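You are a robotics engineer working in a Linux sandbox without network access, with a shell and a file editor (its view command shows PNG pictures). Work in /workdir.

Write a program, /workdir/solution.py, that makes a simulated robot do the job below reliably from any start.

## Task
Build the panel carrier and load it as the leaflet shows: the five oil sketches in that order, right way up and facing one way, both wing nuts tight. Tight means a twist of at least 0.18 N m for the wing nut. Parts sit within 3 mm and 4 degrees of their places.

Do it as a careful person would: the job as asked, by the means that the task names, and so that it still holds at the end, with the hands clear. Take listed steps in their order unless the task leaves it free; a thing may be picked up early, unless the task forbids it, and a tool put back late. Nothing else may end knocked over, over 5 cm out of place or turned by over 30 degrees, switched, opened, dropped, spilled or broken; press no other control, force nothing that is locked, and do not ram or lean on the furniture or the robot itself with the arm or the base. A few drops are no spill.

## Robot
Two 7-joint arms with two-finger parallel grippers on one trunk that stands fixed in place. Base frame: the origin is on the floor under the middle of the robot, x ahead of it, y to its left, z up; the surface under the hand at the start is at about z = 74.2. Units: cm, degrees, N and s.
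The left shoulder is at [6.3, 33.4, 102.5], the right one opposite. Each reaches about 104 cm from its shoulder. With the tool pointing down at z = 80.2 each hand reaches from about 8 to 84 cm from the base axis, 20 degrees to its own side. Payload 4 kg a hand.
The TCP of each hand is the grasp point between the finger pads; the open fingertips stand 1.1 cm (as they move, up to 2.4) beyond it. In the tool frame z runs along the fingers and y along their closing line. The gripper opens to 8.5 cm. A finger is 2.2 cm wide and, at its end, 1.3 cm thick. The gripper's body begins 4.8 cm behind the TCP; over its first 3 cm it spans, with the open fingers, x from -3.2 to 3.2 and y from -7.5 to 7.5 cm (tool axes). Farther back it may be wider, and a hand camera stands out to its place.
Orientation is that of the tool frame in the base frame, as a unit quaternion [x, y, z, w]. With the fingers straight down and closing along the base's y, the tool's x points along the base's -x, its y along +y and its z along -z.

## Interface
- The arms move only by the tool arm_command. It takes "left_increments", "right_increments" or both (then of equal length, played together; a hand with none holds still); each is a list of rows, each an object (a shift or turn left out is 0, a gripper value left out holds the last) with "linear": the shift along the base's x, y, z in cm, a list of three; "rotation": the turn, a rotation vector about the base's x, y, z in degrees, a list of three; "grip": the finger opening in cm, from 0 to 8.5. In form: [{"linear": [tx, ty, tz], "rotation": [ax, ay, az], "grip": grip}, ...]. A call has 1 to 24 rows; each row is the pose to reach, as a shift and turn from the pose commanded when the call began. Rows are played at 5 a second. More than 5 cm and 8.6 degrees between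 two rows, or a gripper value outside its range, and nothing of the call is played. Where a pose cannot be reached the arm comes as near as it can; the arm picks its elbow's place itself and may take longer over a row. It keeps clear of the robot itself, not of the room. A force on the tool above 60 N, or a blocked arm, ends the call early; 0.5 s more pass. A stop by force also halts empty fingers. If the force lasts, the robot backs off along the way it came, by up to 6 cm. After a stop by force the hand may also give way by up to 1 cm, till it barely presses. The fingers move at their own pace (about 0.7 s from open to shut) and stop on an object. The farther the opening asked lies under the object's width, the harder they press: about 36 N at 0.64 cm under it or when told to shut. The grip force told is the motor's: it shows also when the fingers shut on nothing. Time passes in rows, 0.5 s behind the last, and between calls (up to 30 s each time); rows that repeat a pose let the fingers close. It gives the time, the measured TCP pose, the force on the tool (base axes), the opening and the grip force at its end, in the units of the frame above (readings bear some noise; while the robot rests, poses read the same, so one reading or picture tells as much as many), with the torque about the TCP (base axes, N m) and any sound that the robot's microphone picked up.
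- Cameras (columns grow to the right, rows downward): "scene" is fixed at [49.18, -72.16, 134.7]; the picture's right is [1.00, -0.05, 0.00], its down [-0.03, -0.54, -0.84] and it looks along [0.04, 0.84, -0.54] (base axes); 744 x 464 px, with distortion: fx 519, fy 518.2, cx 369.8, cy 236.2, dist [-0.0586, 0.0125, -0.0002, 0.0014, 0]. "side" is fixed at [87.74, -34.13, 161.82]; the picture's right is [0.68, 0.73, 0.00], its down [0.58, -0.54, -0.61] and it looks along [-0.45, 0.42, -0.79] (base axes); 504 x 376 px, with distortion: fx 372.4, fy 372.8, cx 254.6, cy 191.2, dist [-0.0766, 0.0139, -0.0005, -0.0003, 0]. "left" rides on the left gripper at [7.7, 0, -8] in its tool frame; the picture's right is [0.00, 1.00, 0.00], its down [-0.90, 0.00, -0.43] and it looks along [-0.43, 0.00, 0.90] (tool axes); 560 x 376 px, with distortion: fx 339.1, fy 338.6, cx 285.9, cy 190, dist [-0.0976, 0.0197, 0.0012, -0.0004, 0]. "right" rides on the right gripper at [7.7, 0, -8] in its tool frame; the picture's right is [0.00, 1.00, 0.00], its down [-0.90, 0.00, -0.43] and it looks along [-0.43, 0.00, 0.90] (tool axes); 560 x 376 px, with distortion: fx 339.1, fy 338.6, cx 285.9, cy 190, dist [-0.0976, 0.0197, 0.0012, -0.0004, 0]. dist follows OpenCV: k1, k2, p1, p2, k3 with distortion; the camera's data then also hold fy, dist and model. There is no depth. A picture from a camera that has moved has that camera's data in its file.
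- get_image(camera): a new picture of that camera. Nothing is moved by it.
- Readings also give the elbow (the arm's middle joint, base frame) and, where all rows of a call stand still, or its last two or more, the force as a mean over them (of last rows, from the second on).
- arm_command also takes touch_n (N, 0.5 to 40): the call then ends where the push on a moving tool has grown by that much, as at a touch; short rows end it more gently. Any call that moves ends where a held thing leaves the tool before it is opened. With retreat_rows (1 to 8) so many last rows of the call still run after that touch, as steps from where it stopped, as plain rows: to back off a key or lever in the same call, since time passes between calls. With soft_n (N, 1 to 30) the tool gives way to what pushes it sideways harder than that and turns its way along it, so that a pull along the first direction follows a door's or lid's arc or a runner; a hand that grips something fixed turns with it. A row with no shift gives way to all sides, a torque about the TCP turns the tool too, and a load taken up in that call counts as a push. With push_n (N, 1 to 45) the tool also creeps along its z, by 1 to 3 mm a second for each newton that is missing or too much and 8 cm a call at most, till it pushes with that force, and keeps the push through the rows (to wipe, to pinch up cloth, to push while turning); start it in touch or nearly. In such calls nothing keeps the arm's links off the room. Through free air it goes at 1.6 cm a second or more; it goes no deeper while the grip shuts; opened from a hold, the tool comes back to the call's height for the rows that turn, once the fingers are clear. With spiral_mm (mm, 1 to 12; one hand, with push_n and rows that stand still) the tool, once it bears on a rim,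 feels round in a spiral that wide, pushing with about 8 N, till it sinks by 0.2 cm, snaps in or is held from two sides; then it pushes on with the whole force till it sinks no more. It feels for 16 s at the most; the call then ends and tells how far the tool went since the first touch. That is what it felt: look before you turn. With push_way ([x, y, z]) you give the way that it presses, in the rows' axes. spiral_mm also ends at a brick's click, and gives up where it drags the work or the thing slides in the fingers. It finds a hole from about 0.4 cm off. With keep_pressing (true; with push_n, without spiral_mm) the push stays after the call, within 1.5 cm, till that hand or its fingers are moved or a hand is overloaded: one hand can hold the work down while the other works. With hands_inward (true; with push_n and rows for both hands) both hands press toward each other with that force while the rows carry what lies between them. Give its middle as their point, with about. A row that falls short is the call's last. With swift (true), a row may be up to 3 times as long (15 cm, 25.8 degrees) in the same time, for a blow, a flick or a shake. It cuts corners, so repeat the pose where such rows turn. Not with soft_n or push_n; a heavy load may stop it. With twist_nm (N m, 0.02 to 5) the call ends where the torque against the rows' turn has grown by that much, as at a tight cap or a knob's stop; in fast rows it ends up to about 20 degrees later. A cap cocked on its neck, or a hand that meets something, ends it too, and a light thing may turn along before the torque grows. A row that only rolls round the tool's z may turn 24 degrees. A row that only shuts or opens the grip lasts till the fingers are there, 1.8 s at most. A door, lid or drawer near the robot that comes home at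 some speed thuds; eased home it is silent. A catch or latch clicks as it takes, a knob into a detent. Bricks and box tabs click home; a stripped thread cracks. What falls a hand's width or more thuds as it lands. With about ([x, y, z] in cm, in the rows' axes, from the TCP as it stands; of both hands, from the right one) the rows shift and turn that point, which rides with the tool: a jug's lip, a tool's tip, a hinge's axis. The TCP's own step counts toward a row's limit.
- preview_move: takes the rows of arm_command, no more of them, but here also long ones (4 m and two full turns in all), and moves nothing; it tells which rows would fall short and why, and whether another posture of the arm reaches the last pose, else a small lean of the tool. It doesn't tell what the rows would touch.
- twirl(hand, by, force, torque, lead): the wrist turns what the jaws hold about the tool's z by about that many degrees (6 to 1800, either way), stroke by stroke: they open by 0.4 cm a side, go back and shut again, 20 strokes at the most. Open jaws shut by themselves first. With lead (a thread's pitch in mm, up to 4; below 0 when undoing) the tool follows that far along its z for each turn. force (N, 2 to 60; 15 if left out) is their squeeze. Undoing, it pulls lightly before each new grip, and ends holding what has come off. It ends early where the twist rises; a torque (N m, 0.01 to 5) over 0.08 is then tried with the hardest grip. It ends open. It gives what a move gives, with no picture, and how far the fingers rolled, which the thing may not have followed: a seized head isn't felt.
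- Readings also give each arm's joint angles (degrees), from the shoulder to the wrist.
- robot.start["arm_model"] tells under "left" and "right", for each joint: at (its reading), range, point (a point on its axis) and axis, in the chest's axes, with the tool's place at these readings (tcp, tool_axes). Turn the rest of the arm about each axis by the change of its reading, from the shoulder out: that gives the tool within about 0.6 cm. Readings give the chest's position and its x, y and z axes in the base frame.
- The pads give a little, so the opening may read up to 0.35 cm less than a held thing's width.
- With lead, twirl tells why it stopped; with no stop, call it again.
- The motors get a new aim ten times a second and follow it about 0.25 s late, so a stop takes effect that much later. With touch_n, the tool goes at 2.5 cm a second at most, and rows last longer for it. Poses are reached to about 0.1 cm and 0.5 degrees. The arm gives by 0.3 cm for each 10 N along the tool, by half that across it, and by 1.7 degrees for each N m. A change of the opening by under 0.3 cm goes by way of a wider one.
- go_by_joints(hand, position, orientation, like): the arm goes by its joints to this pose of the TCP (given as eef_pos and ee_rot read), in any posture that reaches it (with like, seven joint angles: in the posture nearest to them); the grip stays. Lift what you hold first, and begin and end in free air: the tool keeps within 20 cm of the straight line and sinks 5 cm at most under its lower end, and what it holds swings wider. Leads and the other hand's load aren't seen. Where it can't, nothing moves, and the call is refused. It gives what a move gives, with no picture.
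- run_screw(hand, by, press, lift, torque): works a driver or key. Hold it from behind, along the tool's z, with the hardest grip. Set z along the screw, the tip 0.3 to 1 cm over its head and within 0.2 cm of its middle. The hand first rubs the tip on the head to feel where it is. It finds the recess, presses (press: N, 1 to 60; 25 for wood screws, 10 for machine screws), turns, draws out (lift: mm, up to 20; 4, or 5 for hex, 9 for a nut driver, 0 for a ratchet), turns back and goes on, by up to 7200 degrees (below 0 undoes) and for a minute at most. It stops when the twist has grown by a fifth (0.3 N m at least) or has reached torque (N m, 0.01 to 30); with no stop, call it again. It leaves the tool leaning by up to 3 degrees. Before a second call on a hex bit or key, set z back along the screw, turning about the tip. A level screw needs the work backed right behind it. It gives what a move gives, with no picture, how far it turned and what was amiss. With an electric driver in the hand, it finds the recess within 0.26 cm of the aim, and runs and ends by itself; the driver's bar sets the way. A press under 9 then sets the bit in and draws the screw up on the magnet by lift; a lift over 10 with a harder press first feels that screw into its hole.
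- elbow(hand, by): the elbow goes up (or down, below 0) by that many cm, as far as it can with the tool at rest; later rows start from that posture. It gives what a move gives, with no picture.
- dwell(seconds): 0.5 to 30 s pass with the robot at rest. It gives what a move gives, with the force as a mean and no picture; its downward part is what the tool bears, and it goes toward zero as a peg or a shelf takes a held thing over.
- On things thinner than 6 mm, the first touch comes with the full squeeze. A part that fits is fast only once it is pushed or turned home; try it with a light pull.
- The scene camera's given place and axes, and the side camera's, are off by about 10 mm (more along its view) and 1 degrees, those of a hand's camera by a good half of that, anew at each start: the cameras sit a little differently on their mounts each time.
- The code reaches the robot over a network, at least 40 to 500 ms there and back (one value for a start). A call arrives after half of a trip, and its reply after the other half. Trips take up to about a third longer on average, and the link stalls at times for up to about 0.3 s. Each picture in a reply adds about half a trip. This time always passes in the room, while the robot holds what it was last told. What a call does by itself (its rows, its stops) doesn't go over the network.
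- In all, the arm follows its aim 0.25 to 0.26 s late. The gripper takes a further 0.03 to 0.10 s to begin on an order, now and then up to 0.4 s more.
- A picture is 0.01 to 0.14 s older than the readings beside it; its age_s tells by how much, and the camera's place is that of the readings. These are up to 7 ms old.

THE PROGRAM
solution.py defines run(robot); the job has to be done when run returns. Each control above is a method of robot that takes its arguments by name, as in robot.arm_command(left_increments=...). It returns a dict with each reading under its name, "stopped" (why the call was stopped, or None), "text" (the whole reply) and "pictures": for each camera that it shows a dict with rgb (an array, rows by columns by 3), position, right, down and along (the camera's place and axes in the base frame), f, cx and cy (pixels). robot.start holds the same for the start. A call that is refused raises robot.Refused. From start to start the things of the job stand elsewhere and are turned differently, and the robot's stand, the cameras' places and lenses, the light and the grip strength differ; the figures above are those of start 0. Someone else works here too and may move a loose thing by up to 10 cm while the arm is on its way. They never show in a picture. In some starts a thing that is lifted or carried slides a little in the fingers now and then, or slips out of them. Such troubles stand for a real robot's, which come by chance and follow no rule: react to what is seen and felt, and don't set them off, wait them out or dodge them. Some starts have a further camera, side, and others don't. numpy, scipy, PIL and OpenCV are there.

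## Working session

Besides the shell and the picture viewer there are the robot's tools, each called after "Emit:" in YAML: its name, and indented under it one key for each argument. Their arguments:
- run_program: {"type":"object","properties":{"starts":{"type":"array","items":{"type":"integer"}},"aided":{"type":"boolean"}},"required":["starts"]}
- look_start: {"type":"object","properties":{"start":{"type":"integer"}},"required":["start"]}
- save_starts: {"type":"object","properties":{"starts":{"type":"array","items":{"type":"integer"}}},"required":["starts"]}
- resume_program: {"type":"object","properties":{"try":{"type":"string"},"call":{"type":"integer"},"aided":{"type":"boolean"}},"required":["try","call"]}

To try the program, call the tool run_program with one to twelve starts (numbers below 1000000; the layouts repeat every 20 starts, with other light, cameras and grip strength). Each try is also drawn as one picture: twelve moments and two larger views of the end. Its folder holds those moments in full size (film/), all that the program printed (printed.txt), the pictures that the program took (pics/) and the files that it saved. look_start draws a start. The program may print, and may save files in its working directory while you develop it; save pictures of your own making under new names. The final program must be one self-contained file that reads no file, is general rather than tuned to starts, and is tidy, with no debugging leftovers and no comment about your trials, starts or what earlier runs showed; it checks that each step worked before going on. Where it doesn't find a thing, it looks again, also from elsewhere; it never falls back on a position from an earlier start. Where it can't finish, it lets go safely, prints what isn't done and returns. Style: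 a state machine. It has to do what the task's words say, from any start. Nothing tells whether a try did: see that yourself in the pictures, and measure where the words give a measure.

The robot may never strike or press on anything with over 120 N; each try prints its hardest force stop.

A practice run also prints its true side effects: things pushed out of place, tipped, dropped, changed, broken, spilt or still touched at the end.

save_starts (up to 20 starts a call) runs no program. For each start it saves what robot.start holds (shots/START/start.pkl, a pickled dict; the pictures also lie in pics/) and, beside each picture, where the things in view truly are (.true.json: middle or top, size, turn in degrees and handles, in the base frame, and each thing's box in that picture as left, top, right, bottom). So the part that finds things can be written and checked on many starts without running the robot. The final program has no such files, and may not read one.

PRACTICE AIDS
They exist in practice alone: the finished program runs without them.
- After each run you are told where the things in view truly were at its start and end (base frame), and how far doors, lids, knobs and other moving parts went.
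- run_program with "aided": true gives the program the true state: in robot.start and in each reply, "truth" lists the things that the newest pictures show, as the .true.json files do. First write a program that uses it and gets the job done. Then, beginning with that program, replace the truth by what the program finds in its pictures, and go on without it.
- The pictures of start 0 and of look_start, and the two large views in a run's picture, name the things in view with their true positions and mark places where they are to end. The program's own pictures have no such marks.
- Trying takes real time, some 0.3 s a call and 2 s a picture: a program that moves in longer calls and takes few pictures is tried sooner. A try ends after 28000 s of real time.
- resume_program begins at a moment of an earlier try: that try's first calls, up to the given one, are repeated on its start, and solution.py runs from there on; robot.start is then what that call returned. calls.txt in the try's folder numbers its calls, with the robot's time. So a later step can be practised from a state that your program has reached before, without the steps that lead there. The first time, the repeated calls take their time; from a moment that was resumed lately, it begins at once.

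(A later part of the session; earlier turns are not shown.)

```bash
cd /workdir; cat src/c_vision.py
```

```text
# ---------------------------------------------------------------- pictures

TABLE_COLOUR = np.array([108.0, 126.0, 108.0])
HUES = {'red': 3, 'yellow': 44, 'green': 128, 'blue': 214, 'purple': 272}


def told_pose(picture):
    return from_axes(picture['position'], [picture['right'], picture['down'], picture['along']])


class Eye:
    """A hand camera: its mount as told, the error of that mount, and its colour balance."""

    def __init__(self, mount):
        self.mount, self.error, self.gain = mount, np.zeros(6), np.ones(3)


class View:
    """One picture of a hand camera."""

    def __init__(self, picture, eye, opening):
        self.eye = eye
        self.rgb = np.asarray(picture['rgb'])[..., :3].astype(np.uint8)
        self.size = np.array(self.rgb.shape[1::-1])
        self.focus = np.array([picture['f'], picture.get('fy', picture['f'])], float)
        self.centre = np.array([picture['cx'], picture['cy']], float)
        self.distortion = np.array(picture.get('dist', np.zeros(5)), float)
        self.told = told_pose(picture)
        self.tool = self.told @ inverse(eye.mount)
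        self.fingers = Solids(fingers(opening))

    def camera(self, error=None):
        error = self.eye.error if error is None else error
        return self.told @ pose(error[:3], error[3:6])

    def project(self, points):
        camera = self.camera()
        local = (points - camera[:3, 3]) @ camera[:3, :3]
        x, y = np.moveaxis(local[..., :2] / np.maximum(local[..., 2:], 1e-3), -1, 0)
        k1, k2, p1, p2, k3 = self.distortion
        r2 = np.minimum(x * x + y * y, 2.0)
        radial = 1 + r2 * (k1 + r2 * (k2 + r2 * k3))
        bent = [x * radial + 2 * p1 * x * y + p2 * (r2 + 2 * x * x), y * radial + p1 * (r2 + 2 * y * y) + 2 * p2 * x * y]
        return np.stack(bent, -1) * self.focus + self.centre

    def inside(self, pixels, margin=0):
        return ((pixels >= margin) & (pixels <= self.size - 1 - margin)).all(-1)

    def unblocked(self, points, others=()):
        """Which points lie in the picture, with neither the fingers nor another thing in front."""
        eye = self.camera()[:3, 3]
        free = self.inside(self.project(points), 4)
        for solids, place, grow in [(self.fingers, self.tool, 0.12)] + [(t.shape, t.pose, 0.06) for t in others]:
            back = inverse(place)
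            free[free] = ~solids.hides(apply(back, points[free]), apply(back, eye), grow)
        return free

    def finger_mask(self):
        mask = np.zeros(self.rgb.shape[:2], np.uint8)
        for solid in self.fingers.solids:
            pixels = np.clip(self.project(apply(self.tool, solid)), -3000, 3000)
            cv2.fillConvexPoly(mask, cv2.convexHull(pixels.astype(np.int32)), 1)
        return cv2.dilate(mask, np.ones((9, 9), np.uint8)) > 0

    def table_mask(self):
        ratio = np.log((self.balanced(1.5) + 1) / TABLE_COLOUR)
        tint = np.linalg.norm(ratio[..., ::2] - ratio[..., 1:2], axis=2)
        green = (tint < 0.11) & (ratio[..., 1] > -0.9) & (ratio[..., 1] < 0.4) & ~self.finger_mask()
        green = cv2.morphologyEx(green.astype(np.uint8), cv2.MORPH_OPEN, np.ones((5, 5)))
        green = cv2.morphologyEx(green, cv2.MORPH_CLOSE, np.ones((9, 9)))
        return cv2.erode(green, np.ones((9, 9)), borderValue=0)

    def balanced(self, blur=0.6):
        return cv2.GaussianBlur(self.rgb.astype(np.float32), (0, 0), blur) * self.eye.gain.astype(np.float32)

    def cue(self, name):
        """A picture that is bright where a thing of that stuff or colour shows."""
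        rgb = self.balanced()
        if name == 'wood':
            return np.clip((rgb[..., 0] - 110) / 100, 0, 1)
        if name == 'paper':
            return np.clip((rgb.min(2) - 115) / 40, 0, 1)
        return paint(rgb, name)


def paint(rgb, colour):
    """How much each pixel looks like that paint, from 0 to 1."""
    hue, saturation, value = cv2.split(cv2.cvtColor(rgb.astype(np.float32) / 255, cv2.COLOR_RGB2HSV))
    width, least = {'red': (10, 0.3), 'yellow': (12, 0.45), 'green': (35, 0.22)}.get(colour, (24, 0.2))
    likeness = np.clip(1.5 - np.abs(wrap(hue - HUES[colour])) / width, 0, 1)
    return likeness * np.clip((saturation - least) / 0.15, 0, 1) * np.clip((value - 0.1) / 0.1, 0, 1)


def sample(image, pixels, method=cv2.INTER_LINEAR):
    return cv2.remap(image, pixels.astype(np.float32), None, method)


class Plan:
    """A level grid over the table, onto which pictures are laid."""

    def __init__(self, low, high, step):
        self.low, self.step = np.array(low, float), step
        self.xy = np.stack(np.meshgrid(*(np.arange(a, b, step) for a, b in zip(low, high)), indexing='ij'), -1)

    def point(self, index):
        return self.low + self.step * np.asarray(index)

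    def pixels(self, view, z):
        return view.project(np.dstack([self.xy, np.full(self.xy.shape[:2], z)]))


# ---------------------------------------------------------------- calibrating a hand camera on the table's grain

def balance(eye, views, table_z):
    """Sets the eye's gain so that the commonest colour on the table becomes TABLE_COLOUR."""
    plan = Plan((36, -50), (70, 50), 0.7)
    colours = []
    for view in views:
        pixels = plan.pixels(view, table_z)
        free = sample((~view.finger_mask()).astype(np.float32), pixels) > 0.99
        colours.append(sample(cv2.blur(view.rgb, (5, 5)), pixels)[free])
    colours = np.log(np.vstack(colours) + 1.0)
    tints = colours[:, ::2] - colours[:, 1:2]
    near = np.ones(len(colours), bool)
    for radius in (0.2, 0.1, 0.07, 0.07):
        near = np.linalg.norm(tints - np.median(tints[near], 0), axis=1) < radius
    eye.gain = TABLE_COLOUR / np.exp(np.median(colours[near], 0))


def table_grain(view, plan, z):
    pixels = plan.pixels(view, z)
    mask = sample(view.table_mask(), pixels, cv2.INTER_NEAREST).astype(np.float32)
    grey = sample(np.log(view.rgb.astype(np.float32).mean(2) + 10), pixels, cv2.INTER_CUBIC) * mask
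    fine, coarse = (cv2.GaussianBlur(grey, (0, 0), s) / (cv2.GaussianBlur(mask, (0, 0), s) + 1e-6) for s in (1, 4))
    return (fine - coarse) * mask, mask


def match_grain(first, second, reach, half=16, cell=32):
    """Pairs of grid indices where two laid-out pictures show the same patch of table."""
    shared = cv2.erode(first[1] * second[1], np.ones((2 * half + 1,) * 2), borderValue=0)
    detail = cv2.cornerMinEigenVal(first[0], half) * shared
    border = half + reach
    spots = []
    for row, column in itertools.product(*(range(border, n - border - cell, cell) for n in detail.shape)):
        _, best, _, (u, v) = cv2.minMaxLoc(detail[row:row + cell, column:column + cell])
        if best > 0:
            spots.append((best, row + v, column + u))
    pairs = []
    for _, row, column in sorted(spots, reverse=True)[:40]:
        score = cv2.matchTemplate(second[0][row - border:row + border + 1, column - border:column + border + 1],
                                  first[0][row - half:row + half + 1, column - half:column + half + 1],
                                  cv2.TM_CCOEFF_NORMED)
        _, best, _, (u, v) = cv2.minMaxLoc(score)
        if best < 0.65 or min(u, v) == 0 or max(u, v) == 2 * reach:
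            continue
        near = score[v - 1:v + 2, u - 1:u + 2].astype(float)
        slope = np.array([near[2, 1] - near[0, 1], near[1, 2] - near[1, 0]]) / 2
        mixed = (near[2, 2] + near[0, 0] - near[0, 2] - near[2, 0]) / 4
        bend = np.array([[near[2, 1] + near[0, 1] - 2 * best, mixed], [mixed, near[1, 2] + near[1, 0] - 2 * best]])
        if np.linalg.det(bend) > 1e-6:
            shift = np.array([v, u]) - reach - np.linalg.solve(bend, slope)
            pairs.append(((row, column), (row + shift[0], column + shift[1])))
    return pairs


def calibrate(eye, views, table_z):
    """Sets the eye's mount error so that all views agree on the table.

    Returns the table's height and the median disagreement, or None where too little table shows.
    """
    balance(eye, views, table_z)
    plan = Plan((18, -60), (85, 60), 0.125)
    prior = np.array([1, 1, 1, 1, 1, 1, 2.0])
    start = np.r_[np.zeros(6), table_z]
    for reach in (22, 4):
        grains = [table_grain(view, plan, table_z) for view in views]
        matches = [(i, j, *plan.point(pair)) for i, j in itertools.combinations(range(len(views)), 2)
                   for pair in match_grain(grains[i], grains[j], reach)]
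        if len(matches) < 100:
            return None
        which = np.array([match[:2] for match in matches])
        points = np.dstack([np.array([match[2:] for match in matches]), np.full(which.shape, table_z)])
        cameras = np.array([view.camera() for view in views])[which]
        rays = np.einsum('mkji,mkj->mki', cameras[..., :3, :3], points - cameras[..., :3, 3])

        def disagreement(values):
            moved = np.array([view.camera(values) for view in views])[which]
            ways = np.einsum('mkij,mkj->mki', moved[..., :3, :3], rays)
            hits = moved[..., :2, 3] + ways[..., :2] * ((values[6] - moved[..., 2, 3]) / ways[..., 2])[..., None]
            return np.r_[(hits[:, 0] - hits[:, 1]).ravel(), 0.02 * (values - start) / prior]

        values = np.r_[eye.error, table_z]
        for scale in (0.3, 0.04):
            values = least_squares(disagreement, values, loss='cauchy', f_scale=scale).x
        eye.error, table_z = values[:6], float(values[6])
    return table_z, float(np.median(np.abs(disagreement(values))))


# ---------------------------------------------------------------- finding things from above

def footprint(shape, level, margin):
    """The template of a shape's plan at a level: a function giving (inside, counts) for points of its frame."""
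    def template(xy):
        points = np.c_[xy, np.full(len(xy), level)]
        inside = shape.clearance(points) < 0
        for centre, radius in shape.holes:
            inside &= np.linalg.norm(xy - centre[:2], axis=1) > radius
        return inside, (np.abs(xy) < shape.high[:2] + margin).all(1)
    return template


def top_edge(xy):
    """The template of a sketch: paint on its top edge, and none behind or beside it."""
    x, y = np.abs(xy[:, 0]), xy[:, 1]
    return (x < 7.5) & (y < 0.2), (y > -0.3) & (y < np.where(x < 7.5, 1.0, 0.2)) & (x < 10)


def lower_edge(xy):
    """The template of the leaflet: paper behind its lower edge, and none before or beside it."""
    half = LEAFLET_WIDTH / 2
    x, y = np.abs(xy[:, 0]), xy[:, 1]
    return (y > 0) & (x < half), (y > -2.5) & (y < 1.5) & (x < half + 3)


def candidates(views, cue, z, template, radius, yaws, region, count=8):
    """Upright poses at height z where the template best fits the cue, as (score, pose), best first."""
    step = min(0.16 + radius / 55, 0.5)
    plan = Plan(np.subtract(region[0], radius), np.add(region[1], radius), step)
    total, weight = 0, 1e-6
    for view in views:
        pixels = plan.pixels(view, z)
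        seen = sample((~view.finger_mask()).astype(np.float32), pixels)
        total, weight = total + seen * sample(view.cue(cue), pixels), weight + seen
    image = (total / weight).astype(np.float32)
    half = int(radius / step)
    size = [fft.next_fast_len(n, real=True) for n in image.shape]
    spectrum, squares = fft.rfft2(image, size), fft.rfft2(image * image, size)
    offsets = np.stack(np.meshgrid(*[np.arange(-half, half + 1) * step] * 2, indexing='ij'), -1)

    def correlate(source, kernel):
        return fft.irfft2(source * kernel, size)[2 * half:image.shape[0], 2 * half:image.shape[1]]

    centres = plan.xy[half:-half, half:-half]
    best, best_yaw = np.zeros((2, *centres.shape[:2]))
    for yaw in np.arange(*yaws, math.degrees(2 * step / radius)):
        local = offsets.reshape(-1, 2) @ upright((0, 0, 0), yaw)[:2, :2]
        inside, counts = (a.reshape(offsets.shape[:2])[::-1, ::-1].astype(np.float32) for a in template(local))
        area = counts.sum()
        wanted = (inside - (inside * counts).sum() / area) * counts
        window = fft.rfft2(counts / area, size)
        variance = np.maximum(correlate(squares, window) - correlate(spectrum, window) ** 2, 0)
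        score = correlate(spectrum, fft.rfft2(wanted, size)) / np.sqrt((wanted ** 2).sum() * area * (variance + 0.01))
        best_yaw[score > best] = yaw
        best = np.maximum(best, score)
    found = []
    for _ in range(count):
        index = np.unravel_index(best.argmax(), best.shape)
        found.append((float(best[index]), upright((*centres[index], z), best_yaw[index])))
        best[np.linalg.norm(centres - centres[index], axis=2) < max(1.5, radius / 4)] = 0
    return found


# ---------------------------------------------------------------- fitting a shape's edges to pictures

def edge_samples(parts, place, view, others):
    """The visible edge samples of some parts (things posed relative to place), as Shape.outline gives them."""
    placed = [Thing(part.name, part.shape, place @ part.pose) for part in parts]
    samples = []
    for part, there in zip(parts, placed):
        rows = part.shape.outline(apply(inverse(there.pose), view.camera()[:3, 3]))
        blockers = [thing for thing in placed if thing is not there] + list(others)
        rows = rows[view.unblocked(apply(there.pose, rows[:, :3]), blockers)]
        turn = part.pose[:3, :3].T
        samples.append(np.c_[apply(part.pose, rows[:, :3]), rows[:, 3:6] @ turn, rows[:, 6:9] @ turn, rows[:, 9]])
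    return np.vstack(samples)


def uncrowded(pixels, along, across):
    """Leaves out samples beside which another edge runs so close that the two would blur into one."""
    keep = np.ones(len(pixels), bool)
    i, j = cKDTree(pixels).query_pairs(4.0, output_type='ndarray').T
    gap = np.abs(((pixels[i] - pixels[j]) * across[i]).sum(1))
    crowded = (gap > 0.8) & (gap < 3.0) & (np.abs((along[i] * along[j]).sum(1)) > 0.9)
    keep[i[crowded]] = keep[j[crowded]] = False
    return keep


def trace_edges(image, pixels, along, across, reach):
    """For each sample, the offset of the clearest edge within reach, and how clear it is (0 to 1)."""
    steps = np.arange(-reach - 1, reach + 1.01, 0.5)
    line = pixels[:, None] + steps[None, :, None] * across[:, None]
    profile = sum(sample(image, line + k * along[:, None], cv2.INTER_CUBIC) for k in (-1, 0, 1)) / 3
    slope = np.linalg.norm(profile[:, 2:] - profile[:, :-2], axis=2)
    before, here, after = slope[:, :-2], slope[:, 1:-1], slope[:, 2:]
    steps = steps[2:-2]
    merit = np.sqrt(here) * ((here >= before) & (here >= after)) / (1 + (steps / reach) ** 2)
    pick = np.arange(len(pixels)), merit.argmax(1)
    before, here, after = before[pick], here[pick], after[pick]
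    offset = steps[pick[1]] + 0.25 * (before - after) / np.minimum(before + after - 2 * here, -1e-6)
    return np.clip(offset, -reach, reach), np.clip((here - 6) / 24, 0, 1) * (merit[pick] > 0)


class Fit:
    """A fitted pose, the share of its visible edges that the pictures bear out, and their number."""

    def __init__(self, place, support, count):
        self.pose, self.support, self.count = place, support, count


def fit_edges(parts, guess, views, freedom, others=(), reaches=(6, 4, 3, 2, 2), pivot=(0, 0, 0), colour=None):
    """Fits the parts' edges to the views. freedom: how far the guess may be off, along and about its axes.

    With a colour, all that is not of that colour is dimmed first.
    """
    def moved(values):
        return guess @ pose(np.add(pivot, values[:3]), values[3:6]) @ pose(np.negative(pivot))

    images = [view.balanced() * (0.3 + 0.7 * view.cue(colour)[..., None] if colour else 1) for view in views]
    # The seventh value is how many pixels too wide a silhouette looks.
    stiffness = np.diag(0.3 / np.square([*freedom, 0.5]))
    values, support, count = np.zeros(7), 0.0, 0
    for reach in reaches:
        place = moved(values)
        nudged = [moved(values + 0.01 * axis) for axis in np.eye(7)[:6]]
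        rows = []
        for view, image in zip(views, images):
            samples = edge_samples(parts, place, view, others)
            if len(samples) < 5:
                continue
            points = samples[:, :3]
            pixels = view.project(apply(place, points))
            along = unit(view.project(apply(place, points + 0.01 * samples[:, 3:6])) - pixels)
            across = along[:, ::-1] * (-1, 1)
            shifted = [apply(n, points) for n in nudged] + [apply(place, points + 0.01 * samples[:, 6:9])]
            slopes = ((view.project(np.array(shifted)) - pixels) * across).sum(2).T / 0.01
            slopes[:, 6] = np.sign(slopes[:, 6])
            offsets, clarity = trace_edges(image, pixels + values[6] * slopes[:, 6:] * across, along, across, reach)
            rows.append(np.c_[slopes, offsets, clarity, samples[:, 9]][uncrowded(pixels, along, across)])
        rows = np.vstack(rows + [np.zeros((0, 10))])
        if len(rows) < 10:
            return Fit(guess, 0.0, 0)
        slopes, (offsets, clarity, weights) = rows[:, :7], rows[:, 7:].T
        change = np.zeros(7)
        for scale in np.geomspace(reach, max(0.7, reach / 4), 8):
            weighted = slopes * (weights * clarity / (1 + ((offsets - slopes @ change) / scale) ** 2))[:, None]
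            change = np.linalg.solve(weighted.T @ slopes + stiffness, weighted.T @ offsets - stiffness @ values)
        values = values + change
        support = float(np.average((np.abs(offsets - slopes @ change) < 1) * clarity, weights=weights))
        count = len(rows)
    return Fit(moved(values), support, count)


def alone(shape):
    return [Thing('', shape, np.eye(4))]
```

```bash
cd /workdir; cat src/d_hand.py src/e_scene.py
```

```text
# ---------------------------------------------------------------- moving a hand

DOWN = pose(turn=(0, 180, 0))
ROWS_PER_CALL = 20
EASY_REACH, FULL_REACH, LEAST_REACH = 69.0, 73.0, 27.0


def pointing_down(position, yaw, pitch=0.0):
    """A tool pose with the fingers down. At yaw 0 the camera is on the -x side; pitch -25 aims it straight down."""
    return upright(position, yaw) @ pose(turn=(0, -pitch, 0)) @ DOWN


def lean_and_yaw(tool):
    """Splits a tool's orientation into a yaw about the vertical and the lean (a rotation vector) that follows it."""
    axis = np.cross(-UP, tool[:3, 2])
    lean = unit(axis) * math.degrees(math.atan2(np.linalg.norm(axis), -tool[2, 2]))
    return lean, yaw_of(pose(turn=-lean) @ tool @ DOWN)


class Hand:
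    """One arm with its gripper and camera."""

    def __init__(self, robot, name):
        self.robot, self.name = robot, name
        self.side = 1 if name == 'left' else -1
        start = robot.start
        model = start['arm_model'][name]
        chest = from_axes(start['chest position'], start['chest axes'])
        self.shoulder = apply(chest, model['point'][1])
        self.roll_sign = -np.sign(np.dot(model['axis'][6], model['tool_axes'][2]))
        self.reading, self.bias = start, np.eye(4)
        self.eye = Eye(CAMERA_MOUNT)

    def read_pose(self):
        matrix = pose(self.reading[self.name + '_eef_pos'])
        matrix[:3, :3] = Rotation.from_quat(self.reading[self.name + '_ee_rot']).as_matrix()
        return matrix

    @property
    def tool(self):
        """The tool's pose as read, less the small bias that the last picture's camera pose showed."""
        return self.read_pose() @ self.bias

    @property
    def opening(self):
        return self.reading[self.name + '_width']

    @property
    def force(self):
        return np.array(self.reading.get(self.name + '_mean force') or self.reading[self.name + '_ft_force'])

    def stretch(self, tool):
        """The distance from the shoulder to the wrist at a tool pose."""
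        return float(np.linalg.norm(apply(tool, (0, 0, -WRIST_BACK)) - self.shoulder))

    def bearing(self, position):
        return math.degrees(math.atan2(position[1] - self.shoulder[1], position[0] - self.shoulder[0]))

    def twist(self, tool):
        """The tool's yaw from the arm's bearing, 0 to 360: the wrist's range ends near both of these."""
        return (lean_and_yaw(tool)[1] - self.bearing(tool[:3, 3])) % 360

    def within_reach(self, tool):
        """The pose, leaned outward as far as the arm needs to reach it easily."""
        axis = unit(np.cross(tool[:3, 3] - self.shoulder, UP))
        for lean in range(0, 61):
            leaned = pose(tool[:3, 3], lean * axis) @ pose(-tool[:3, 3]) @ tool
            if self.stretch(leaned) <= EASY_REACH:
                break
        return leaned

    def path(self, target, step, turn_step):
        """Poses from the present one to the target; the wrist turns the way that its range allows."""
        roll = self.reading[self.name + '_joint angles'][6]
        about = 180 + self.roll_sign * roll
        twist = about + wrap(self.twist(self.tool) - about)
        here, there = self.tool[:3, 3], target[:3, 3]
        (lean, yaw), (new_lean, new_yaw) = lean_and_yaw(self.tool), lean_and_yaw(target)
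        turn = wrap(new_yaw - yaw)
        if abs(turn) > 12 or distance(self.tool, target) > 5:
            turn = self.twist(target) + self.bearing(there) - twist - self.bearing(here)
        count = max(1, math.ceil(np.linalg.norm(there - here) / step),
                    math.ceil(math.hypot(turn, np.linalg.norm(new_lean - lean)) / turn_step))
        return [pose(here + share * (there - here), lean + share * (new_lean - lean))
                @ pointing_down((0, 0, 0), yaw + share * turn) for share in np.arange(1, count + 1) / count]

    def play(self, poses, grip=None, **options):
        """One call through these poses. Returns why it was stopped, or None."""
        tool = self.tool
        rows = [{'linear': (p[:3, 3] - tool[:3, 3]).tolist(), 'rotation': turn_of(p @ inverse(tool)).tolist()}
                for p in poses]
        if grip is not None:
            for row in rows:
                row['grip'] = float(grip)
        self.reading = self.robot.arm_command(**{self.name + '_increments': rows}, **options)
        stopped = self.reading['stopped']
        miss = inverse(poses[-1]) @ self.tool
        if not stopped and (np.linalg.norm(miss[:3, 3]) > 0.8 or np.linalg.norm(turn_of(miss)) > 3):
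            stopped = 'fell short'
        return stopped

    def move(self, target, grip=None, step=3.5, turn_step=8.0, rest=1, **options):
        """Goes straight to a pose. Returns why it was stopped, or None."""
        poses = self.path(target, step, turn_step)
        calls = math.ceil(len(poses) / ROWS_PER_CALL)
        for k in range(calls):
            part = poses[k * len(poses) // calls:(k + 1) * len(poses) // calls]
            stopped = self.play(part + part[-1:] * (rest if k == calls - 1 else 0), grip, **options)
            if stopped:
                return stopped
        return None

    def shift(self, by, **options):
        return self.move(pose(by) @ self.tool, **options)

    def roll(self, by, step, **options):
        """Turns the downward tool about the vertical, counterclockwise from above for by > 0."""
        count = math.ceil(abs(by) / step)
        return self.play([self.tool @ upright((0, 0, 0), -by * (k + 1) / count) for k in range(count)], **options)

    def set_grip(self, opening):
        return self.play([self.tool] * 2, opening)

    def view(self):
        picture = self.robot.get_image(camera=self.name)['pictures'][self.name]
        view = View(picture, self.eye, self.opening)
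        bias = inverse(self.read_pose()) @ view.tool
        if np.linalg.norm(bias[:3, 3]) < 0.2 and np.linalg.norm(turn_of(bias)) < 0.5:
            self.bias = bias
        return view

    def viewpoint(self, target, yaw, pitch, span):
        """The tool pose from which the camera has the target a little above the picture's middle, at that distance."""
        camera = pointing_down((0, 0, 0), yaw, pitch) @ self.eye.mount
        return pointing_down(np.asarray(target) - apply(camera, span * unit((0, -0.1, 1))), yaw, pitch)


# ---------------------------------------------------------------- what stands where

TABLE = ((18, -58), (84, 55))
# How far a guess may be off, along and about a thing's own axes.
ON_TABLE = (0.5, 0.5, 0.01, 0.02, 0.02, 5)
IN_STAND = (0.5, 0.5, 0.01, 0.2, 0.02, 5)
IN_CARRIER = (0.3, 0.3, 0.2, 0.3, 0.3, 2)
LEAST_SUPPORT = 0.4


class Look:
    """How a kind of thing is searched for: by a template of some cue at a level over its foot."""

    def __init__(self, cue, level, template, radius, yaws, least_score, foot=0.0, freedom=ON_TABLE):
        self.cue, self.level, self.template, self.radius, self.yaws = cue, level, template, radius, yaws
        self.least_score, self.foot, self.freedom = least_score, foot, freedom


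LOOKS = {
    'base': Look('wood', 1.5, footprint(BASE, 1.0, 1.5), 14.5, (0, 180), 0.55),
    'board': Look('wood', BOARD_TOP, footprint(BOARD, 10.8, 1.0), 7.2, (0, 360), 0.55),
    'handle': Look('wood', BAR_TOP, footprint(HANDLE, 1.0, 1.0), 12.0, (0, 180), 0.5),
    'nut': Look('yellow', 1.3, footprint(NUT, 0.97, 1.2), 3.8, (0, 180), 0.45),
    'leaflet': Look('paper', 0.0, lower_edge, 24.5, (-135, -45), 0.6),
    **{colour: Look(colour, SKETCH_TOP, top_edge, 10.0, (0, 360), 0.5, SLOT_Z, IN_STAND) for colour in HUES},
}


def best_views(views, shape, place, count=6):
    points = apply(place, shape.points[::7])
    merit = [view.unblocked(points).mean() / np.linalg.norm(view.camera()[:3, 3] - place[:3, 3]) ** 0.5
             for view in views]
    return [views[k] for k in np.argsort(merit)[::-1][:count] if merit[k] > 0.02]


def gap_between(shape, place, other):
    """About how far a shape at a place is from another thing."""
    relative = inverse(other.pose) @ place
    reach = np.linalg.norm(shape.corners, axis=1).max() + np.linalg.norm(other.shape.corners, axis=1).max()
    if np.linalg.norm(relative[:3, 3]) > reach + 5:
        return 5.0
    return min(other.shape.clearance(apply(relative, shape.points)).min(),
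               shape.clearance(apply(inverse(relative), other.shape.points)).min())


class Scene:
    """The things of the job. The carrier is the base with all that has been fitted to it."""

    def __init__(self, table_z):
        self.table_z = table_z
        self.base, self.handle, self.leaflet = Thing('base', BASE), Thing('handle', HANDLE), Thing('leaflet', LEAFLET)
        self.boards = [Thing('board', BOARD) for _ in range(2)]
        self.nuts = [Thing('nut', NUT) for _ in range(2)]
        self.sketches = {colour: Thing(colour, SKETCH) for colour in HUES}
        self.stand = Thing('stand', STAND)
        self.sought = [*self.boards, self.handle, self.leaflet, *self.sketches.values(), *self.nuts]
        self.things = [self.base, self.stand, *self.sought]
        self.carrier = [self.base]

    def others(self, *left_out):
        return [thing for thing in self.things if thing.pose is not None and thing not in left_out]

    def carrier_parts(self):
        return [Thing(part.name, part.shape, inverse(self.base.pose) @ part.pose) for part in self.carrier]

    def move_carrier(self, place):
        change = place @ inverse(self.base.pose)
        for part in self.carrier:
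            part.pose = change @ part.pose

    def room(self, shape, place, *left_out):
        return min(gap_between(shape, place, thing) for thing in self.others(*left_out))

    def paint_on(self, sketch, place, views, side):
        """How much of one face (side -1 or 1) of a sketch at that place shows its colour."""
        face = apply(place, [(x, 0.25 * side, z) for x in range(-6, 7) for z in (7, 8, 9)])
        blockers = self.others(sketch)
        seen = [sample(view.cue(sketch.name), view.project(face)[None])[0][view.unblocked(face, blockers)]
                for view in views if side * apply(inverse(place), view.camera()[:3, 3])[1] > 3]
        seen = np.concatenate(seen + [np.zeros(0)])
        return float(seen.mean()) if len(seen) > 20 else 0.1

    def level(self, place, foot=0.0):
        return upright((*place[:2, 3], self.table_z + foot), yaw_of(place))

    def fit_loose(self, thing, guess, views):
        look = LOOKS[thing.name]
        return fit_edges(alone(thing.shape), self.level(guess, look.foot), views, look.freedom, self.others(thing),
                         colour=thing.colour)

    def fit_carrier(self, guess, views, *left_out):
        return fit_edges(self.carrier_parts(), self.level(guess), views, ON_TABLE, self.others(*self.carrier, *left_out))

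    def search(self, thing, views, region=TABLE):
        """Looks for a loose thing anywhere in a region. Returns its pose, or None."""
        look = LOOKS[thing.name]
        found = []
        z = self.table_z + look.foot
        for score, place in candidates(views, look.cue, z + look.level, look.template, look.radius, look.yaws, region):
            place = self.level(place, look.foot)
            if score < look.least_score or self.taken(thing, place):
                continue
            fit = self.fit_loose(thing, place, best_views(views, thing.shape, place))
            if fit.support > LEAST_SUPPORT:
                found.append((score + fit.support, fit))
            if len(found) == 3:
                break
        if not found:
            return None
        place = max(found, key=lambda entry: entry[0])[1].pose
        if thing.colour and self.paint_on(thing, place, views, 1) > self.paint_on(thing, place, views, -1):
            return place @ HALF_TURN
        return place

    def search_carrier(self, views, region=TABLE, *left_out):
        """Looks for the carrier by its base and by the tops of its boards. Returns whether it was found."""
        fits = []
        for shape, name in ((BASE, 'base'), (BOARD, 'board')):
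            look, parts = LOOKS[name], [part for part in self.carrier_parts() if part.shape is shape]
            if not parts:
                continue
            z = self.table_z + parts[0].pose[2, 3] + look.level
            for _, place in candidates(views, look.cue, z, look.template, look.radius, look.yaws, region, count=3):
                for turn in (np.eye(4), HALF_TURN):
                    guess = self.level(place @ inverse(parts[0].pose) @ turn)
                    fit = self.fit_carrier(guess, best_views(views, BASE, guess), *left_out)
                    if fit.support > LEAST_SUPPORT + 0.1:
                        turned = abs(yaw_of(inverse(self.base.pose) @ fit.pose))
                        fits.append((fit.support - 0.03 * turned / 180, fit.pose))
        if fits:
            self.move_carrier(max(fits, key=lambda entry: entry[0])[1])
        return bool(fits)

    def search_all(self, views):
        """Finds everything anew. Returns the names of the things that were not found."""
        loose = [thing for thing in self.sought if thing not in self.carrier]
        for thing in loose + [self.stand]:
            thing.pose = None
        if self.base.pose is None:
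            self.base.pose = np.eye(4)
        if not self.search_carrier(views):
            return ['base']
        for thing in loose:
            thing.pose = self.search(thing, views)
        self.place_stand()
        return [thing.name for thing in loose if thing.pose is None]

    def place_stand(self):
        """The stand is taken to lie under the sketches that are still in it."""
        places = [s.pose for s in self.sketches.values() if s.pose is not None and s not in self.carrier]
        if places:
            self.stand.pose = upright((*np.mean(places, 0)[:2, 3], self.table_z), yaw_of(places[0]))

    def taken(self, thing, place):
        """Whether the thing at that place would lie inside another one."""
        core = apply(place, (thing.shape.solids[0] + thing.shape.solids[0].mean(0)) / 2)
        core = np.vstack([core, core.mean(0)])
        return any(other.shape.clearance(apply(inverse(other.pose), core)).min() < 0 for other in self.others(thing, self.stand))
```

```bash
cd /workdir; cat src/f_plan.py; cat dev/f_job_old.py; cat dev/devrun.py; cat solution.py
```

```text
# ---------------------------------------------------------------- choosing a hand and a grasp

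class Grip:
    """How a kind of part is held.

    width: between the pads; opening: to come down with; tips: the fingertips' height over the part's foot;
    pitches: leans about the closing line; overhang: how far from the part's middle the camera has to stand
    to see its end; aside: a shift of the tool (in its own frame) from which the seat is in plain view.
    """

    def __init__(self, width, opening, tips, aside, pitches=(0,), overhang=0.0):
        self.width, self.opening, self.tips, self.aside = width, opening, tips, aside
        self.pitches, self.overhang = pitches, overhang
        self.hand_shape = Shape(hand_solids(opening), spacing=0.7)

    def grasps(self):
        """Tool poses in the part's frame, each with a cost."""
        for pitch, turn in itertools.product(self.pitches, (np.eye(4), HALF_TURN)):
            tool = pointing_down((0, 0, 0), 0, pitch)
            tool[:3, 3] = self.tips * UP - apply(tool, (0, 0, fingertip(self.width)))
            tool[0, 3] -= max(0.0, self.overhang + apply(tool, CAMERA_MOUNT[:3, 3])[0])
            yield turn @ tool, abs(pitch) / 5


GRIPS = {
    BOARD: Grip(2.4, 4.2, BOARD_TOP - 3.4, (-7, 0, 0), (0, 15, -10)),
    SKETCH: Grip(0.4, 2.2, SKETCH_TOP - 1.6, (-3, 4, 0), (0, 12, 24, -10), overhang=9.2),
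    HANDLE: Grip(3.0, 4.8, 0.25, (0, 4, 0), overhang=9.4),
    NUT: Grip(0.4, 2.2, 1.35, (-4, 0, 0)),
}


def strain(hand, tool):
    """How ill a pose suits an arm; infinite where the arm cannot take it."""
    stretch, twist = hand.stretch(tool), abs(hand.twist(tool) - 180)
    if not LEAST_REACH < stretch < FULL_REACH or twist > 162:
        return math.inf
    return max(0, stretch - 62) ** 2 / 25 + max(0, 38 - stretch) ** 2 / 25 + (twist / 130) ** 4


class Transfer:
    """Taking a part with a hand and a grasp (a pose in the part's frame) to a seat in a host's frame."""

    def __init__(self, part, hand, grasp, host, seat, cost=0.0):
        self.part, self.hand, self.grasp, self.host, self.seat, self.cost = part, hand, grasp, host, seat, cost
        self.grip = GRIPS[part.shape]

    @property
    def entry(self):
        """How far over its seat the part first meets what guides it."""
        if self.host.shape is not BASE:
            return STAND.high[2] - SLOT_Z if self.part.colour else 0.0
        return (HOUSING_Z + BOARD_TOP if self.part.colour else ROD_TOP) - self.seat[2, 3]

    def take(self, height=0.0):
        """The tool's pose for taking the part, raised by a height."""
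        return lifted(self.part.pose @ self.grasp, height)

    def put(self, height=0.0):
        """The tool's pose with the part in its seat, raised by a height."""
        return lifted(self.host.pose @ self.seat @ self.grasp, height)

    def misfit(self):
        """The held part's pose in the frame of its seat."""
        return inverse(self.host.pose @ self.seat) @ self.hand.tool @ inverse(self.grasp)

    def put_strain(self):
        cost = strain(self.hand, self.put(self.entry + 0.8))
        if self.part.shape is NUT and self.host.shape is BASE:
            cost += abs(self.hand.twist(self.put()) - STROKE_START) / 10
        return cost


STROKE_START = 280.0


def plan(scene, hands, part, host, seats):
    """The easiest transfer of a part to one of the seats, or None."""
    grip, options = GRIPS[part.shape], []
    for hand, (grasp, cost) in itertools.product(hands, grip.grasps()):
        choices = [Transfer(part, hand, grasp, host, seat) for seat in seats]
        best = min(choices, key=Transfer.put_strain)
        best.cost = cost + best.put_strain() + max(strain(hand, best.take(height)) for height in (0, 3))
        if best.cost < math.inf:
            room = min(scene.room(grip.hand_shape, best.take(height), part) for height in (0, 3, 6))
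            if room > 0:
                best.cost += 10 * max(0.0, 1.0 - room)
                options.append(best)
    return min(options, key=lambda option: option.cost, default=None)


def plan_pair(scene, hands, parts, seats, turns=(0,)):
    """The next transfer of like parts to like seats, paired so that the last one is easy too."""
    free = [seat for seat in seats
            if all(np.linalg.norm((scene.base.pose @ seat - part.pose)[:3, 3]) > 1 for part in scene.carrier)]
    pairings = [[plan(scene, hands, part, scene.base, [seat @ upright((0, 0, 0), turn) for turn in turns])
                 for part, seat in zip(parts, order)] for order in itertools.permutations(free)]
    best = min(pairings, key=lambda pairing: sum(option.cost if option else 1000 for option in pairing))
    return min(filter(None, best), key=lambda option: option.cost, default=None)


def next_parts(scene, order):
    """The parts of the leaflet's first step that is not done."""
    steps = [scene.boards, *([scene.sketches[colour]] for colour in order), [scene.handle], scene.nuts]
    return next(filter(None, ([part for part in step if part not in scene.carrier] for step in steps)), [])


def plan_step(scene, hands, parts, order):
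    """The transfer that takes one of these parts to its place in the carrier, or None."""
    part = parts[0]
    if part.shape is BOARD:
        seats = [upright((side * (ROD_X + BORE_Y), 0, HOUSING_Z), side * 90) for side in (-1, 1)]
        return plan_pair(scene, hands, parts, seats)
    if part.shape is NUT:
        seats = [pose((side * ROD_X, 0, NUT_SEAT_Z)) for side in (-1, 1)]
        return plan_pair(scene, hands, parts, seats, range(0, 360, 10))
    if part.shape is HANDLE:
        seats = [upright((0, 0, HOUSING_Z + BOARD_TOP), yaw) for yaw in (0, 180)]
    else:
        seats = [pose((0, (2 - order.index(part.colour)) * GROOVE_PITCH, DECK_Z))]
    return plan(scene, hands, part, scene.base, seats)


# ---------------------------------------------------------------- choosing a hand and a grasp

ORDER = ('purple', 'blue', 'green', 'yellow', 'red')
NUT_SEAT_Z = HOUSING_Z + BOARD_TOP + BAR_TOP
HALF_TURN = upright((0, 0, 0), 180)
# (point on the table, twist, pitch, distance) for the left hand; the right one takes the mirror image.
SURVEY = [((54, 14), 40, -3, 47), ((44, 30), 100, -25, 44), ((46, 14), 140, 5, 32), ((50, 16), 180, -25, 45),
          ((44, 26), 220, 0, 32), ((46, 6), 260, -25, 44), ((52, 24), 320, -10, 36)]


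class Grip:
    """How a kind of part is held: its width, the opening to come down with, and the height of the fingertips."""

    def __init__(self, width, opening, tips, pitches=(0,), overhang=None):
        self.width, self.opening, self.tips, self.pitches, self.overhang = width, opening, tips, pitches, overhang

    def grasps(self):
        """Tool poses in the part's frame, with a cost. The camera stands at least as far out as the overhang."""
        for pitch, half_turns in itertools.product(self.pitches, (0, 1)):
            tool = pointing_down((0, 0, 0), 0, pitch)
            tool[:3, 3] = -apply(tool, (0, 0, fingertip(self.width))) + self.tips * UP
            if self.overhang:
                tool[0, 3] -= max(0.0, self.overhang + apply(tool, CAMERA_MOUNT[:3, 3])[0])
            yield upright((0, 0, 0), 180 * half_turns) @ tool, abs(pitch) / 5


GRIPS = {
    BOARD: Grip(2.4, 4.2, BOARD_TOP - 3.4, (0, 15, -10)),
    SKETCH: Grip(0.4, 2.2, SKETCH_TOP - 1.6, (0, 12, 24, -12), overhang=8.8),
    HANDLE: Grip(3.0, 4.8, 0.2, overhang=9.4),
    NUT: Grip(1.7, 3.2, 0.2),
}
HAND_SHAPES = {shape: Shape(hand_solids(grip.opening), spacing=0.7) for shape, grip in GRIPS.items()}


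def lifted(place, height):
    return pose((0, 0, height)) @ place


def strain(hand, tool):
    """How ill a pose suits an arm; infinite where the arm cannot take it."""
    stretch, twist = hand.stretch(tool), abs(hand.twist(tool) - 180)
    if not LEAST_REACH < stretch < FULL_REACH or twist > 162:
        return math.inf
    return max(0, stretch - 62) ** 2 / 25 + max(0, 38 - stretch) ** 2 / 25 + (twist / 130) ** 4


class Transfer:
    """Taking a part to its seat (a pose in the base's frame) with a hand and a grasp (a pose in the part's frame)."""

    def __init__(self, part, seat, hand, grasp, cost):
        self.part, self.seat, self.hand, self.grasp, self.cost = part, seat, hand, grasp, cost


# ---------------------------------------------------------------- the job

class Setback(Exception):
    """A step did not work out."""


class Job:
    def __init__(self, robot):
        self.robot = robot
        self.hands = [Hand(robot, name) for name in ('right', 'left')]
        self.scene = Scene(74.2)
        self.transfer = None

    def note(self, *words):
        pass

    # ------------------------------------------------------------ moving about

    def park(self, hand):
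        position = (32, 55 * hand.side, 110)
        if np.linalg.norm(hand.tool[:3, 3] - position) > 3:
            twist = np.clip(180 + hand.roll_sign * hand.reading[hand.name + '_joint angles'][6], 90, 270)
            self.travel(hand, pointing_down(position, hand.bearing(position) + twist))

    def overhead(self, hand, tool, load):
        """The pose over this one at which the hand and its load (points in the tool frame) clear everything."""
        tops = [apply(thing.pose, thing.shape.corners)[:, 2].max()
                for thing in self.scene.others(self.scene.leaflet, self.held(hand))]
        level = max(tops + [self.scene.table_z + ROD_TOP]) + 2.0
        for _ in range(2):
            tool = hand.within_reach(lifted(tool, max(0.0, level - apply(tool, load)[:, 2].min())))
        return tool

    def held(self, hand):
        transfer = self.transfer
        return transfer.part if transfer and transfer.hand is hand and self.holding else None

    holding = False

    def travel(self, hand, target, grip=None):
        """Goes up, across and down to a pose."""
        load = np.vstack(fingers(hand.opening))
        if self.held(hand):
            load = np.vstack([load, apply(inverse(self.transfer.grasp), self.transfer.part.shape.corners)])
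        for goal in (self.overhead(hand, hand.tool, load), self.overhead(hand, target, load)):
            if min(np.abs(goal - other).max() for other in (hand.tool, target)) > 0.2:
                self.expect(hand.move(goal, rest=0))
        self.expect(hand.move(target, grip, step=2.5, rest=2))

    @staticmethod
    def expect(stopped):
        if stopped:
            raise Setback(f'a move was stopped: {stopped}')

    def take_over(self, hand):
        """Gets the other hand out of the way."""
        for other in self.hands:
            if other is not hand:
                self.park(other)

    # ------------------------------------------------------------ planning

    def plan(self, part, seats):
        """The easiest transfer of a part to one of the seats, or None."""
        scene, options = self.scene, []
        for seat, hand, (grasp, cost) in itertools.product(seats, self.hands, GRIPS[part.shape].grasps()):
            take, put = part.pose @ grasp, scene.base.pose @ seat @ grasp
            entry = self.entry_height(part) - seat[2, 3]
            cost += max(strain(hand, lifted(take, h)) for h in (0, 4)) + strain(hand, lifted(put, entry + 0.8))
            if part.shape is NUT:
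                cost += abs(hand.twist(put) - 270) / 20
            options.append(Transfer(part, seat, hand, grasp, cost))
        options = sorted(options, key=lambda option: option.cost)[:24]
        for option in options:
            if option.cost < math.inf:
                room = scene.room(HAND_SHAPES[part.shape], part.pose @ option.grasp, part)
                option.cost += 10 * max(0.0, 1.0 - room) if room > 0.1 else 100
        best = min(options, key=lambda option: option.cost)
        return best if best.cost < math.inf else None

    @staticmethod
    def entry_height(part):
        """The height over the table at which a part's foot first meets the carrier."""
        return HOUSING_Z + BOARD_TOP if part.shape is SKETCH else ROD_TOP

    # ------------------------------------------------------------ states

    def survey(self):
        views, heights = [], []
        for hand in self.hands:
            self.take_over(hand)
            way = -np.sign(hand.roll_sign * hand.reading[hand.name + '_joint angles'][6])
            own = []
            for (x, y), twist, pitch, span in sorted(SURVEY, key=lambda stop: way * hand.side * stop[1]):
                target = (x, y * hand.side, self.scene.table_z)
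                yaw = hand.bearing(target) + 180 + hand.side * (twist - 180)
                self.expect(hand.move(hand.within_reach(hand.viewpoint(target, yaw, pitch, span)), rest=2))
                own.append(hand.view())
            result = calibrate(hand.eye, own, self.scene.table_z)
            self.note('calibration', hand.name, result)
            heights.append(result[0])
            views += own
        self.scene.table_z = float(np.mean(heights))
        for thing in self.scene.things:
            fit = self.scene.search(thing, views)
            thing.pose = fit.pose
            self.note('found', thing.name, fit.pose, fit.support)
        if self.scene.base.pose[:3, 1] @ self.scene.sketches[ORDER[0]].pose[:3, 1] < 0:
            self.scene.base.pose = self.scene.base.pose @ HALF_TURN
        return 'choose'

    def free_seats(self, seats):
        base = self.scene.base
        return [seat for seat in seats if all(np.linalg.norm((base.pose @ seat - part.pose)[:3, 3]) > 0.6
                                              for part in self.scene.carrier)]

    def choose(self):
        scene = self.scene
        boards = [board for board in scene.boards if board not in scene.carrier]
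        sketches = [colour for colour in ORDER if scene.sketches[colour] not in scene.carrier]
        nuts = [nut for nut in scene.nuts if nut not in scene.carrier]
        if boards:
            seats = self.free_seats([upright((side * (ROD_X + BORE_Y), 0, HOUSING_Z), side * 90) for side in (-1, 1)])
            pairings = [[self.plan(board, [seat]) for board, seat in zip(boards, order)]
                        for order in itertools.permutations(seats)]
            self.transfer = min(pairings, key=lambda pairing: sum(t.cost if t else 1000 for t in pairing))[0]
        elif sketches:
            y = (2 - ORDER.index(sketches[0])) * GROOVE_PITCH
            self.transfer = self.plan(scene.sketches[sketches[0]], [pose((0, y, DECK_Z))])
        elif scene.handle not in scene.carrier:
            self.transfer = self.plan(scene.handle, [upright((0, 0, HOUSING_Z + BOARD_TOP), yaw) for yaw in (0, 180)])
        elif nuts:
            seats = self.free_seats([pose((side * ROD_X, 0, NUT_SEAT_Z)) for side in (-1, 1)])
            pairings = [[self.plan(nut, [seat @ upright((0, 0, 0), yaw) for yaw in range(0, 360, 20)])
                         for nut, seat in zip(nuts, order)] for order in itertools.permutations(seats)]
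            self.transfer = min(pairings, key=lambda pairing: sum(t.cost if t else 1000 for t in pairing))[0]
        else:
            return None
        self.note('transfer', self.transfer.part.name, self.transfer.hand.name, self.transfer.seat, self.transfer.grasp, self.transfer.cost)
        return 'pick'

    def pick(self):
        scene, transfer = self.scene, self.transfer
        hand, part, grip = transfer.hand, transfer.part, GRIPS[transfer.part.shape]
        self.take_over(hand)
        over = part.shape.high[2] - grip.tips + 1.5
        self.travel(hand, hand.within_reach(lifted(part.pose @ transfer.grasp, over + 7)), grip.opening)
        views = []
        for height in (over, None):
            views.append(hand.view())
            fit = fit_edges(alone(part.shape), part.pose, views, LOOKS[part.name].freedom, scene.others(part))
            self.note('pick fit', inverse(part.pose) @ fit.pose, fit.support, fit.count)
            if fit.support < 0.4:
                raise Setback(f'the {part.name} is not where it was')
            part.pose = fit.pose
            if height:
                self.expect(hand.move(lifted(part.pose @ transfer.grasp, height), rest=2))
        take = part.pose @ transfer.grasp
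        self.expect(hand.move(lifted(take, over - 0.8), rest=0))
        self.expect(hand.move(take, step=0.5, touch_n=4))
        hand.set_grip(0)
        self.note('gripped', hand.opening, hand.reading[hand.name + '_grasp_force'], inverse(take) @ hand.tool)
        if not -0.4 < hand.opening - grip.width < 0.2:
            raise Setback(f'the fingers did not close on the {part.name}')
        self.holding = True
        transfer.grasp = inverse(part.pose) @ hand.tool
        self.expect(hand.shift((0, 0, 2.5), step=1.0))
        return 'carry'

    def see_held(self, view):
        """Measures how the part lies in the fingers."""
        transfer = self.transfer
        part = transfer.part
        pivot = apply(transfer.grasp, (0, 0, 1.5))
        fit = fit_edges(alone(part.shape), view.tool @ inverse(transfer.grasp), [view], (0.3, 0.05, 0.05, 0.3, 2, 0.3),
                        pivot=pivot, reaches=(12, 8, 6, 4, 3, 2, 2), colour=part.name if part.shape is SKETCH else None)
        self.note('held', transfer.grasp @ inverse(view.tool) @ fit.pose, fit.support, fit.count)
        transfer.grasp = inverse(fit.pose) @ view.tool
        view.fingers = Solids(view.fingers.solids + [apply(inverse(transfer.grasp), s) for s in part.shape.solids])

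    def see_carrier(self, views):
        scene = self.scene
        fit = fit_edges(scene.carrier_parts(), scene.base.pose, views, ON_TABLE,
                        scene.others(self.transfer.part, *scene.carrier))
        self.note('carrier', inverse(scene.base.pose) @ fit.pose, fit.support, fit.count)
        if fit.support < 0.4:
            raise Setback('the carrier is not where it was')
        scene.move_carrier(fit.pose)

    def seat_pose(self, height):
        """The tool's pose with the part's foot over its seat, at that height over the table."""
        transfer = self.transfer
        return lifted(self.scene.base.pose @ transfer.seat, height - transfer.seat[2, 3]) @ transfer.grasp

    def carry(self):
        hand, part = self.transfer.hand, self.transfer.part
        views = []
        aside = {BOARD: (-7, 0, 0), SKETCH: (0, 4, 0), HANDLE: (0, 4, 0), NUT: (-4, 0, 0)}[part.shape]
        self.travel(hand, hand.within_reach(self.seat_pose(ROD_TOP + 2) @ pose(aside)))
        for height in (self.entry_height(part) + 0.6, None):
            views.append(hand.view())
            self.see_held(views[-1])
            self.see_carrier(views)
            if height:
                self.expect(hand.move(self.seat_pose(ROD_TOP + 2), rest=0))
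                self.expect(hand.move(self.seat_pose(height), step=1.0, rest=2))
        return 'insert'

    def misfit(self):
        """The part's pose in the frame of its seat."""
        transfer = self.transfer
        return inverse(self.scene.base.pose @ transfer.seat) @ transfer.hand.tool @ inverse(transfer.grasp)

    def insert(self):
        transfer = self.transfer
        hand, part = transfer.hand, transfer.part
        entry = self.entry_height(part)
        for attempt in range(8):
            want = self.seat_pose(entry + 0.25)
            error = self.misfit()
            self.note('align', error)
            if attempt and np.abs(error[:2, 3]).max() < 0.04 and np.abs(turn_of(error)).max() < 0.4:
                break
            hand.move(want, rest=1)
        stopped = hand.shift((0, 0, -1.2), step=0.15, touch_n=2.5)
        self.note('down', stopped, self.misfit(), hand.force)
        if stopped:
            stopped = hand.play([hand.tool] * 4, push_n=8, spiral_mm=3)
            self.note('spiral', stopped, self.misfit(), hand.force, hand.reading['text'][:300])
        stopped = hand.shift((0, 0, -self.misfit()[2, 3] - 0.3), step=0.5, touch_n=6)
        self.note('home', stopped, self.misfit(), hand.force)
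        if self.misfit()[2, 3] > 0.25:
            raise Setback('not seated')
        return 'release'

    def release(self):
        scene, transfer = self.scene, self.transfer
        hand, part, grip = transfer.hand, transfer.part, GRIPS[transfer.part.shape]
        hand.set_grip(0.9 if part.shape is SKETCH else grip.opening)
        self.holding = False
        part.pose = scene.base.pose @ transfer.seat
        scene.carrier.append(part)
        self.expect(hand.shift((0, 0, part.shape.high[2] - grip.tips + 3), step=1.0))
        return 'choose'

    def run(self, state='survey'):
        while state:
            state = getattr(self, state)()


def run(robot):
    Job(robot).run()
"""Development wrapper: logs, counts calls and pickles the job at each state."""
import sys, pickle, os, time, traceback
sys.path.insert(0,'/workdir')
import carrier as C
import numpy as np
_play=C.Hand.play
def play(self,poses,*a,**k):
    r=_play(self,poses,*a,**k)
    if r=='fell short': note(None,'FELL SHORT',poses[-1],self.tool,self.stretch(poses[-1]),self.twist(poses[-1]),self.reading[self.name+'_joint angles'],self.reading['text'][-250:])
    return r
C.Hand.play=play
np.set_printoptions(precision=2,suppress=True,linewidth=220)
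class Counting:
    def __init__(s,robot,n=0): s._r=robot; s.n=n; s.start=robot.start; s.Refused=robot.Refused; s.t=0; s.pics=0
    def __getattr__(s,k):
        f=getattr(s._r,k)
        def g(**kw):
            r=f(**kw); s.n+=1; s.t=r.get('t',s.t); s.pics+=k=='get_image'
            return r
        return g
    def __reduce__(s): return (int,(0,))
def fmt(w):
    if isinstance(w,np.ndarray) and w.shape==(4,4): return '['+' '.join(f'{v:.2f}' for v in w[:3,3])+' | '+' '.join(f'{v:.1f}' for v in C.turn_of(w))+']'
    if isinstance(w,float): return f'{w:.2f}'
    return str(w)
LOG=None; R=None; T0=time.time()
def note(self,*w):
    print(f'{R.n} p{R.pics}',*map(fmt,w),file=LOG,flush=True)
C.Job.note=note
def shape_names(): return {id(v):k for k,v in vars(C).items() if isinstance(v,C.Shape)}
class P(pickle.Pickler):
    def persistent_id(s,o): return shape_names().get(id(o)) if isinstance(o,C.Shape) else None
class U(pickle.Unpickler):
    def persistent_load(s,k): return getattr(C,k)
def load(f): return U(open(f,'rb')).load()
def main(robot,resume=None,hook=None):
    global LOG,R
    LOG=open('log.txt','w'); R=Counting(robot); state='survey'
    if resume:
        job,state,R.n=load(resume); job.robot=R
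        for h in job.hands:
            h.robot=R
            if 'left_eef_pos' in robot.start:
                old=h.tool; h.reading=robot.start; note(job,'resume diff',C.inverse(old)@h.tool)
    else: job=C.Job(R)
    for name in C.Job.STATES if hasattr(C.Job,'STATES') else ['survey','choose','pick','carry','insert','release']:
        def wrap(f,name=name):
            def g(self):
                for h in self.hands: h.reading={k:v for k,v in h.reading.items() if k!='pictures'}
                P(open(f's{R.n:04d}_{name}.pkl','wb')).dump((self,name,R.n))
                note(self,'==',name,f't={R.t:.0f} real={time.time()-T0:.0f}')
                return f(self)
            return g
        setattr(C.Job,name,wrap(getattr(C.Job,name)))
    try:
        if hook: hook(job,state)
        else: job.run(state)
    except Exception:
        traceback.print_exc(file=LOG); LOG.flush()
    note(job,'== end',f't={R.t:.0f} real={time.time()-T0:.0f}')
import sys
sys.path.insert(0,'/workdir/dev')
import devrun, carrier
from carrier import *
def hook(job,state):
    h=job.transfer.hand; n=h.name
    def log(w,st): job.note(w,(st or '')[:18],job.misfit(),h.force,h.reading[n+'_wrist_torque'],h.opening,f't={job.robot.t}')
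    rod=apply(job.scene.base.pose,(8.62,0,0)); z=job.scene.table_z+NUT_SEAT_Z+0.85+1.35+fingertip(1.2)
    at=lambda yaw,dz=0:pointing_down((rod[0],rod[1],z+dz),yaw)
    done=False; lag=0
    h.set_grip(2.6); h.move(at(lean_and_yaw(h.tool)[1],1.4)); h.set_grip(1.2)
    for k in range(22):
        y=lean_and_yaw(h.tool)[1]; b=180+lag
        st=h.play([at(y+lag/3),at(y+lag/3,1.4)][not k:]+[at(y+lag/3+(b-lag/3)*(i+1)/9,1.4) for i in range(9)]+[at(y+b,1.4)])
        if k%4==0: h.view()
        st=h.move(at(y+b),step=0.35,touch_n=3)
        if st: log('down',st); break
        lag=21
        end=lean_and_yaw(h.tool)[1]-180-lag
        left=lambda:wrap(lean_and_yaw(h.tool)[1]-end-90)+90
        while left()>5 and not done:
            st=h.roll(-left(),20,twist_nm=0.12); log(f'stroke{k}',st)
            if st:
                for j in range(12):
                    st=h.play([h.tool@upright((0,0,0),5)]*3); log('step',st); q=abs(h.reading[n+'_wrist_torque'][2])
                    done=q>0.36 or j==11
                    if done or (q<0.08 and j>0): break
        if done: break
        z-=0.05
    print(h.reading['text'][-300:])
    h.view(); h.set_grip(2.6); h.shift((0,0,6)); job.see_carrier([h.view()])
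def run(robot):
    devrun.main(robot,'/workdir/runs/013_start1/nut.pkl',hook)
```

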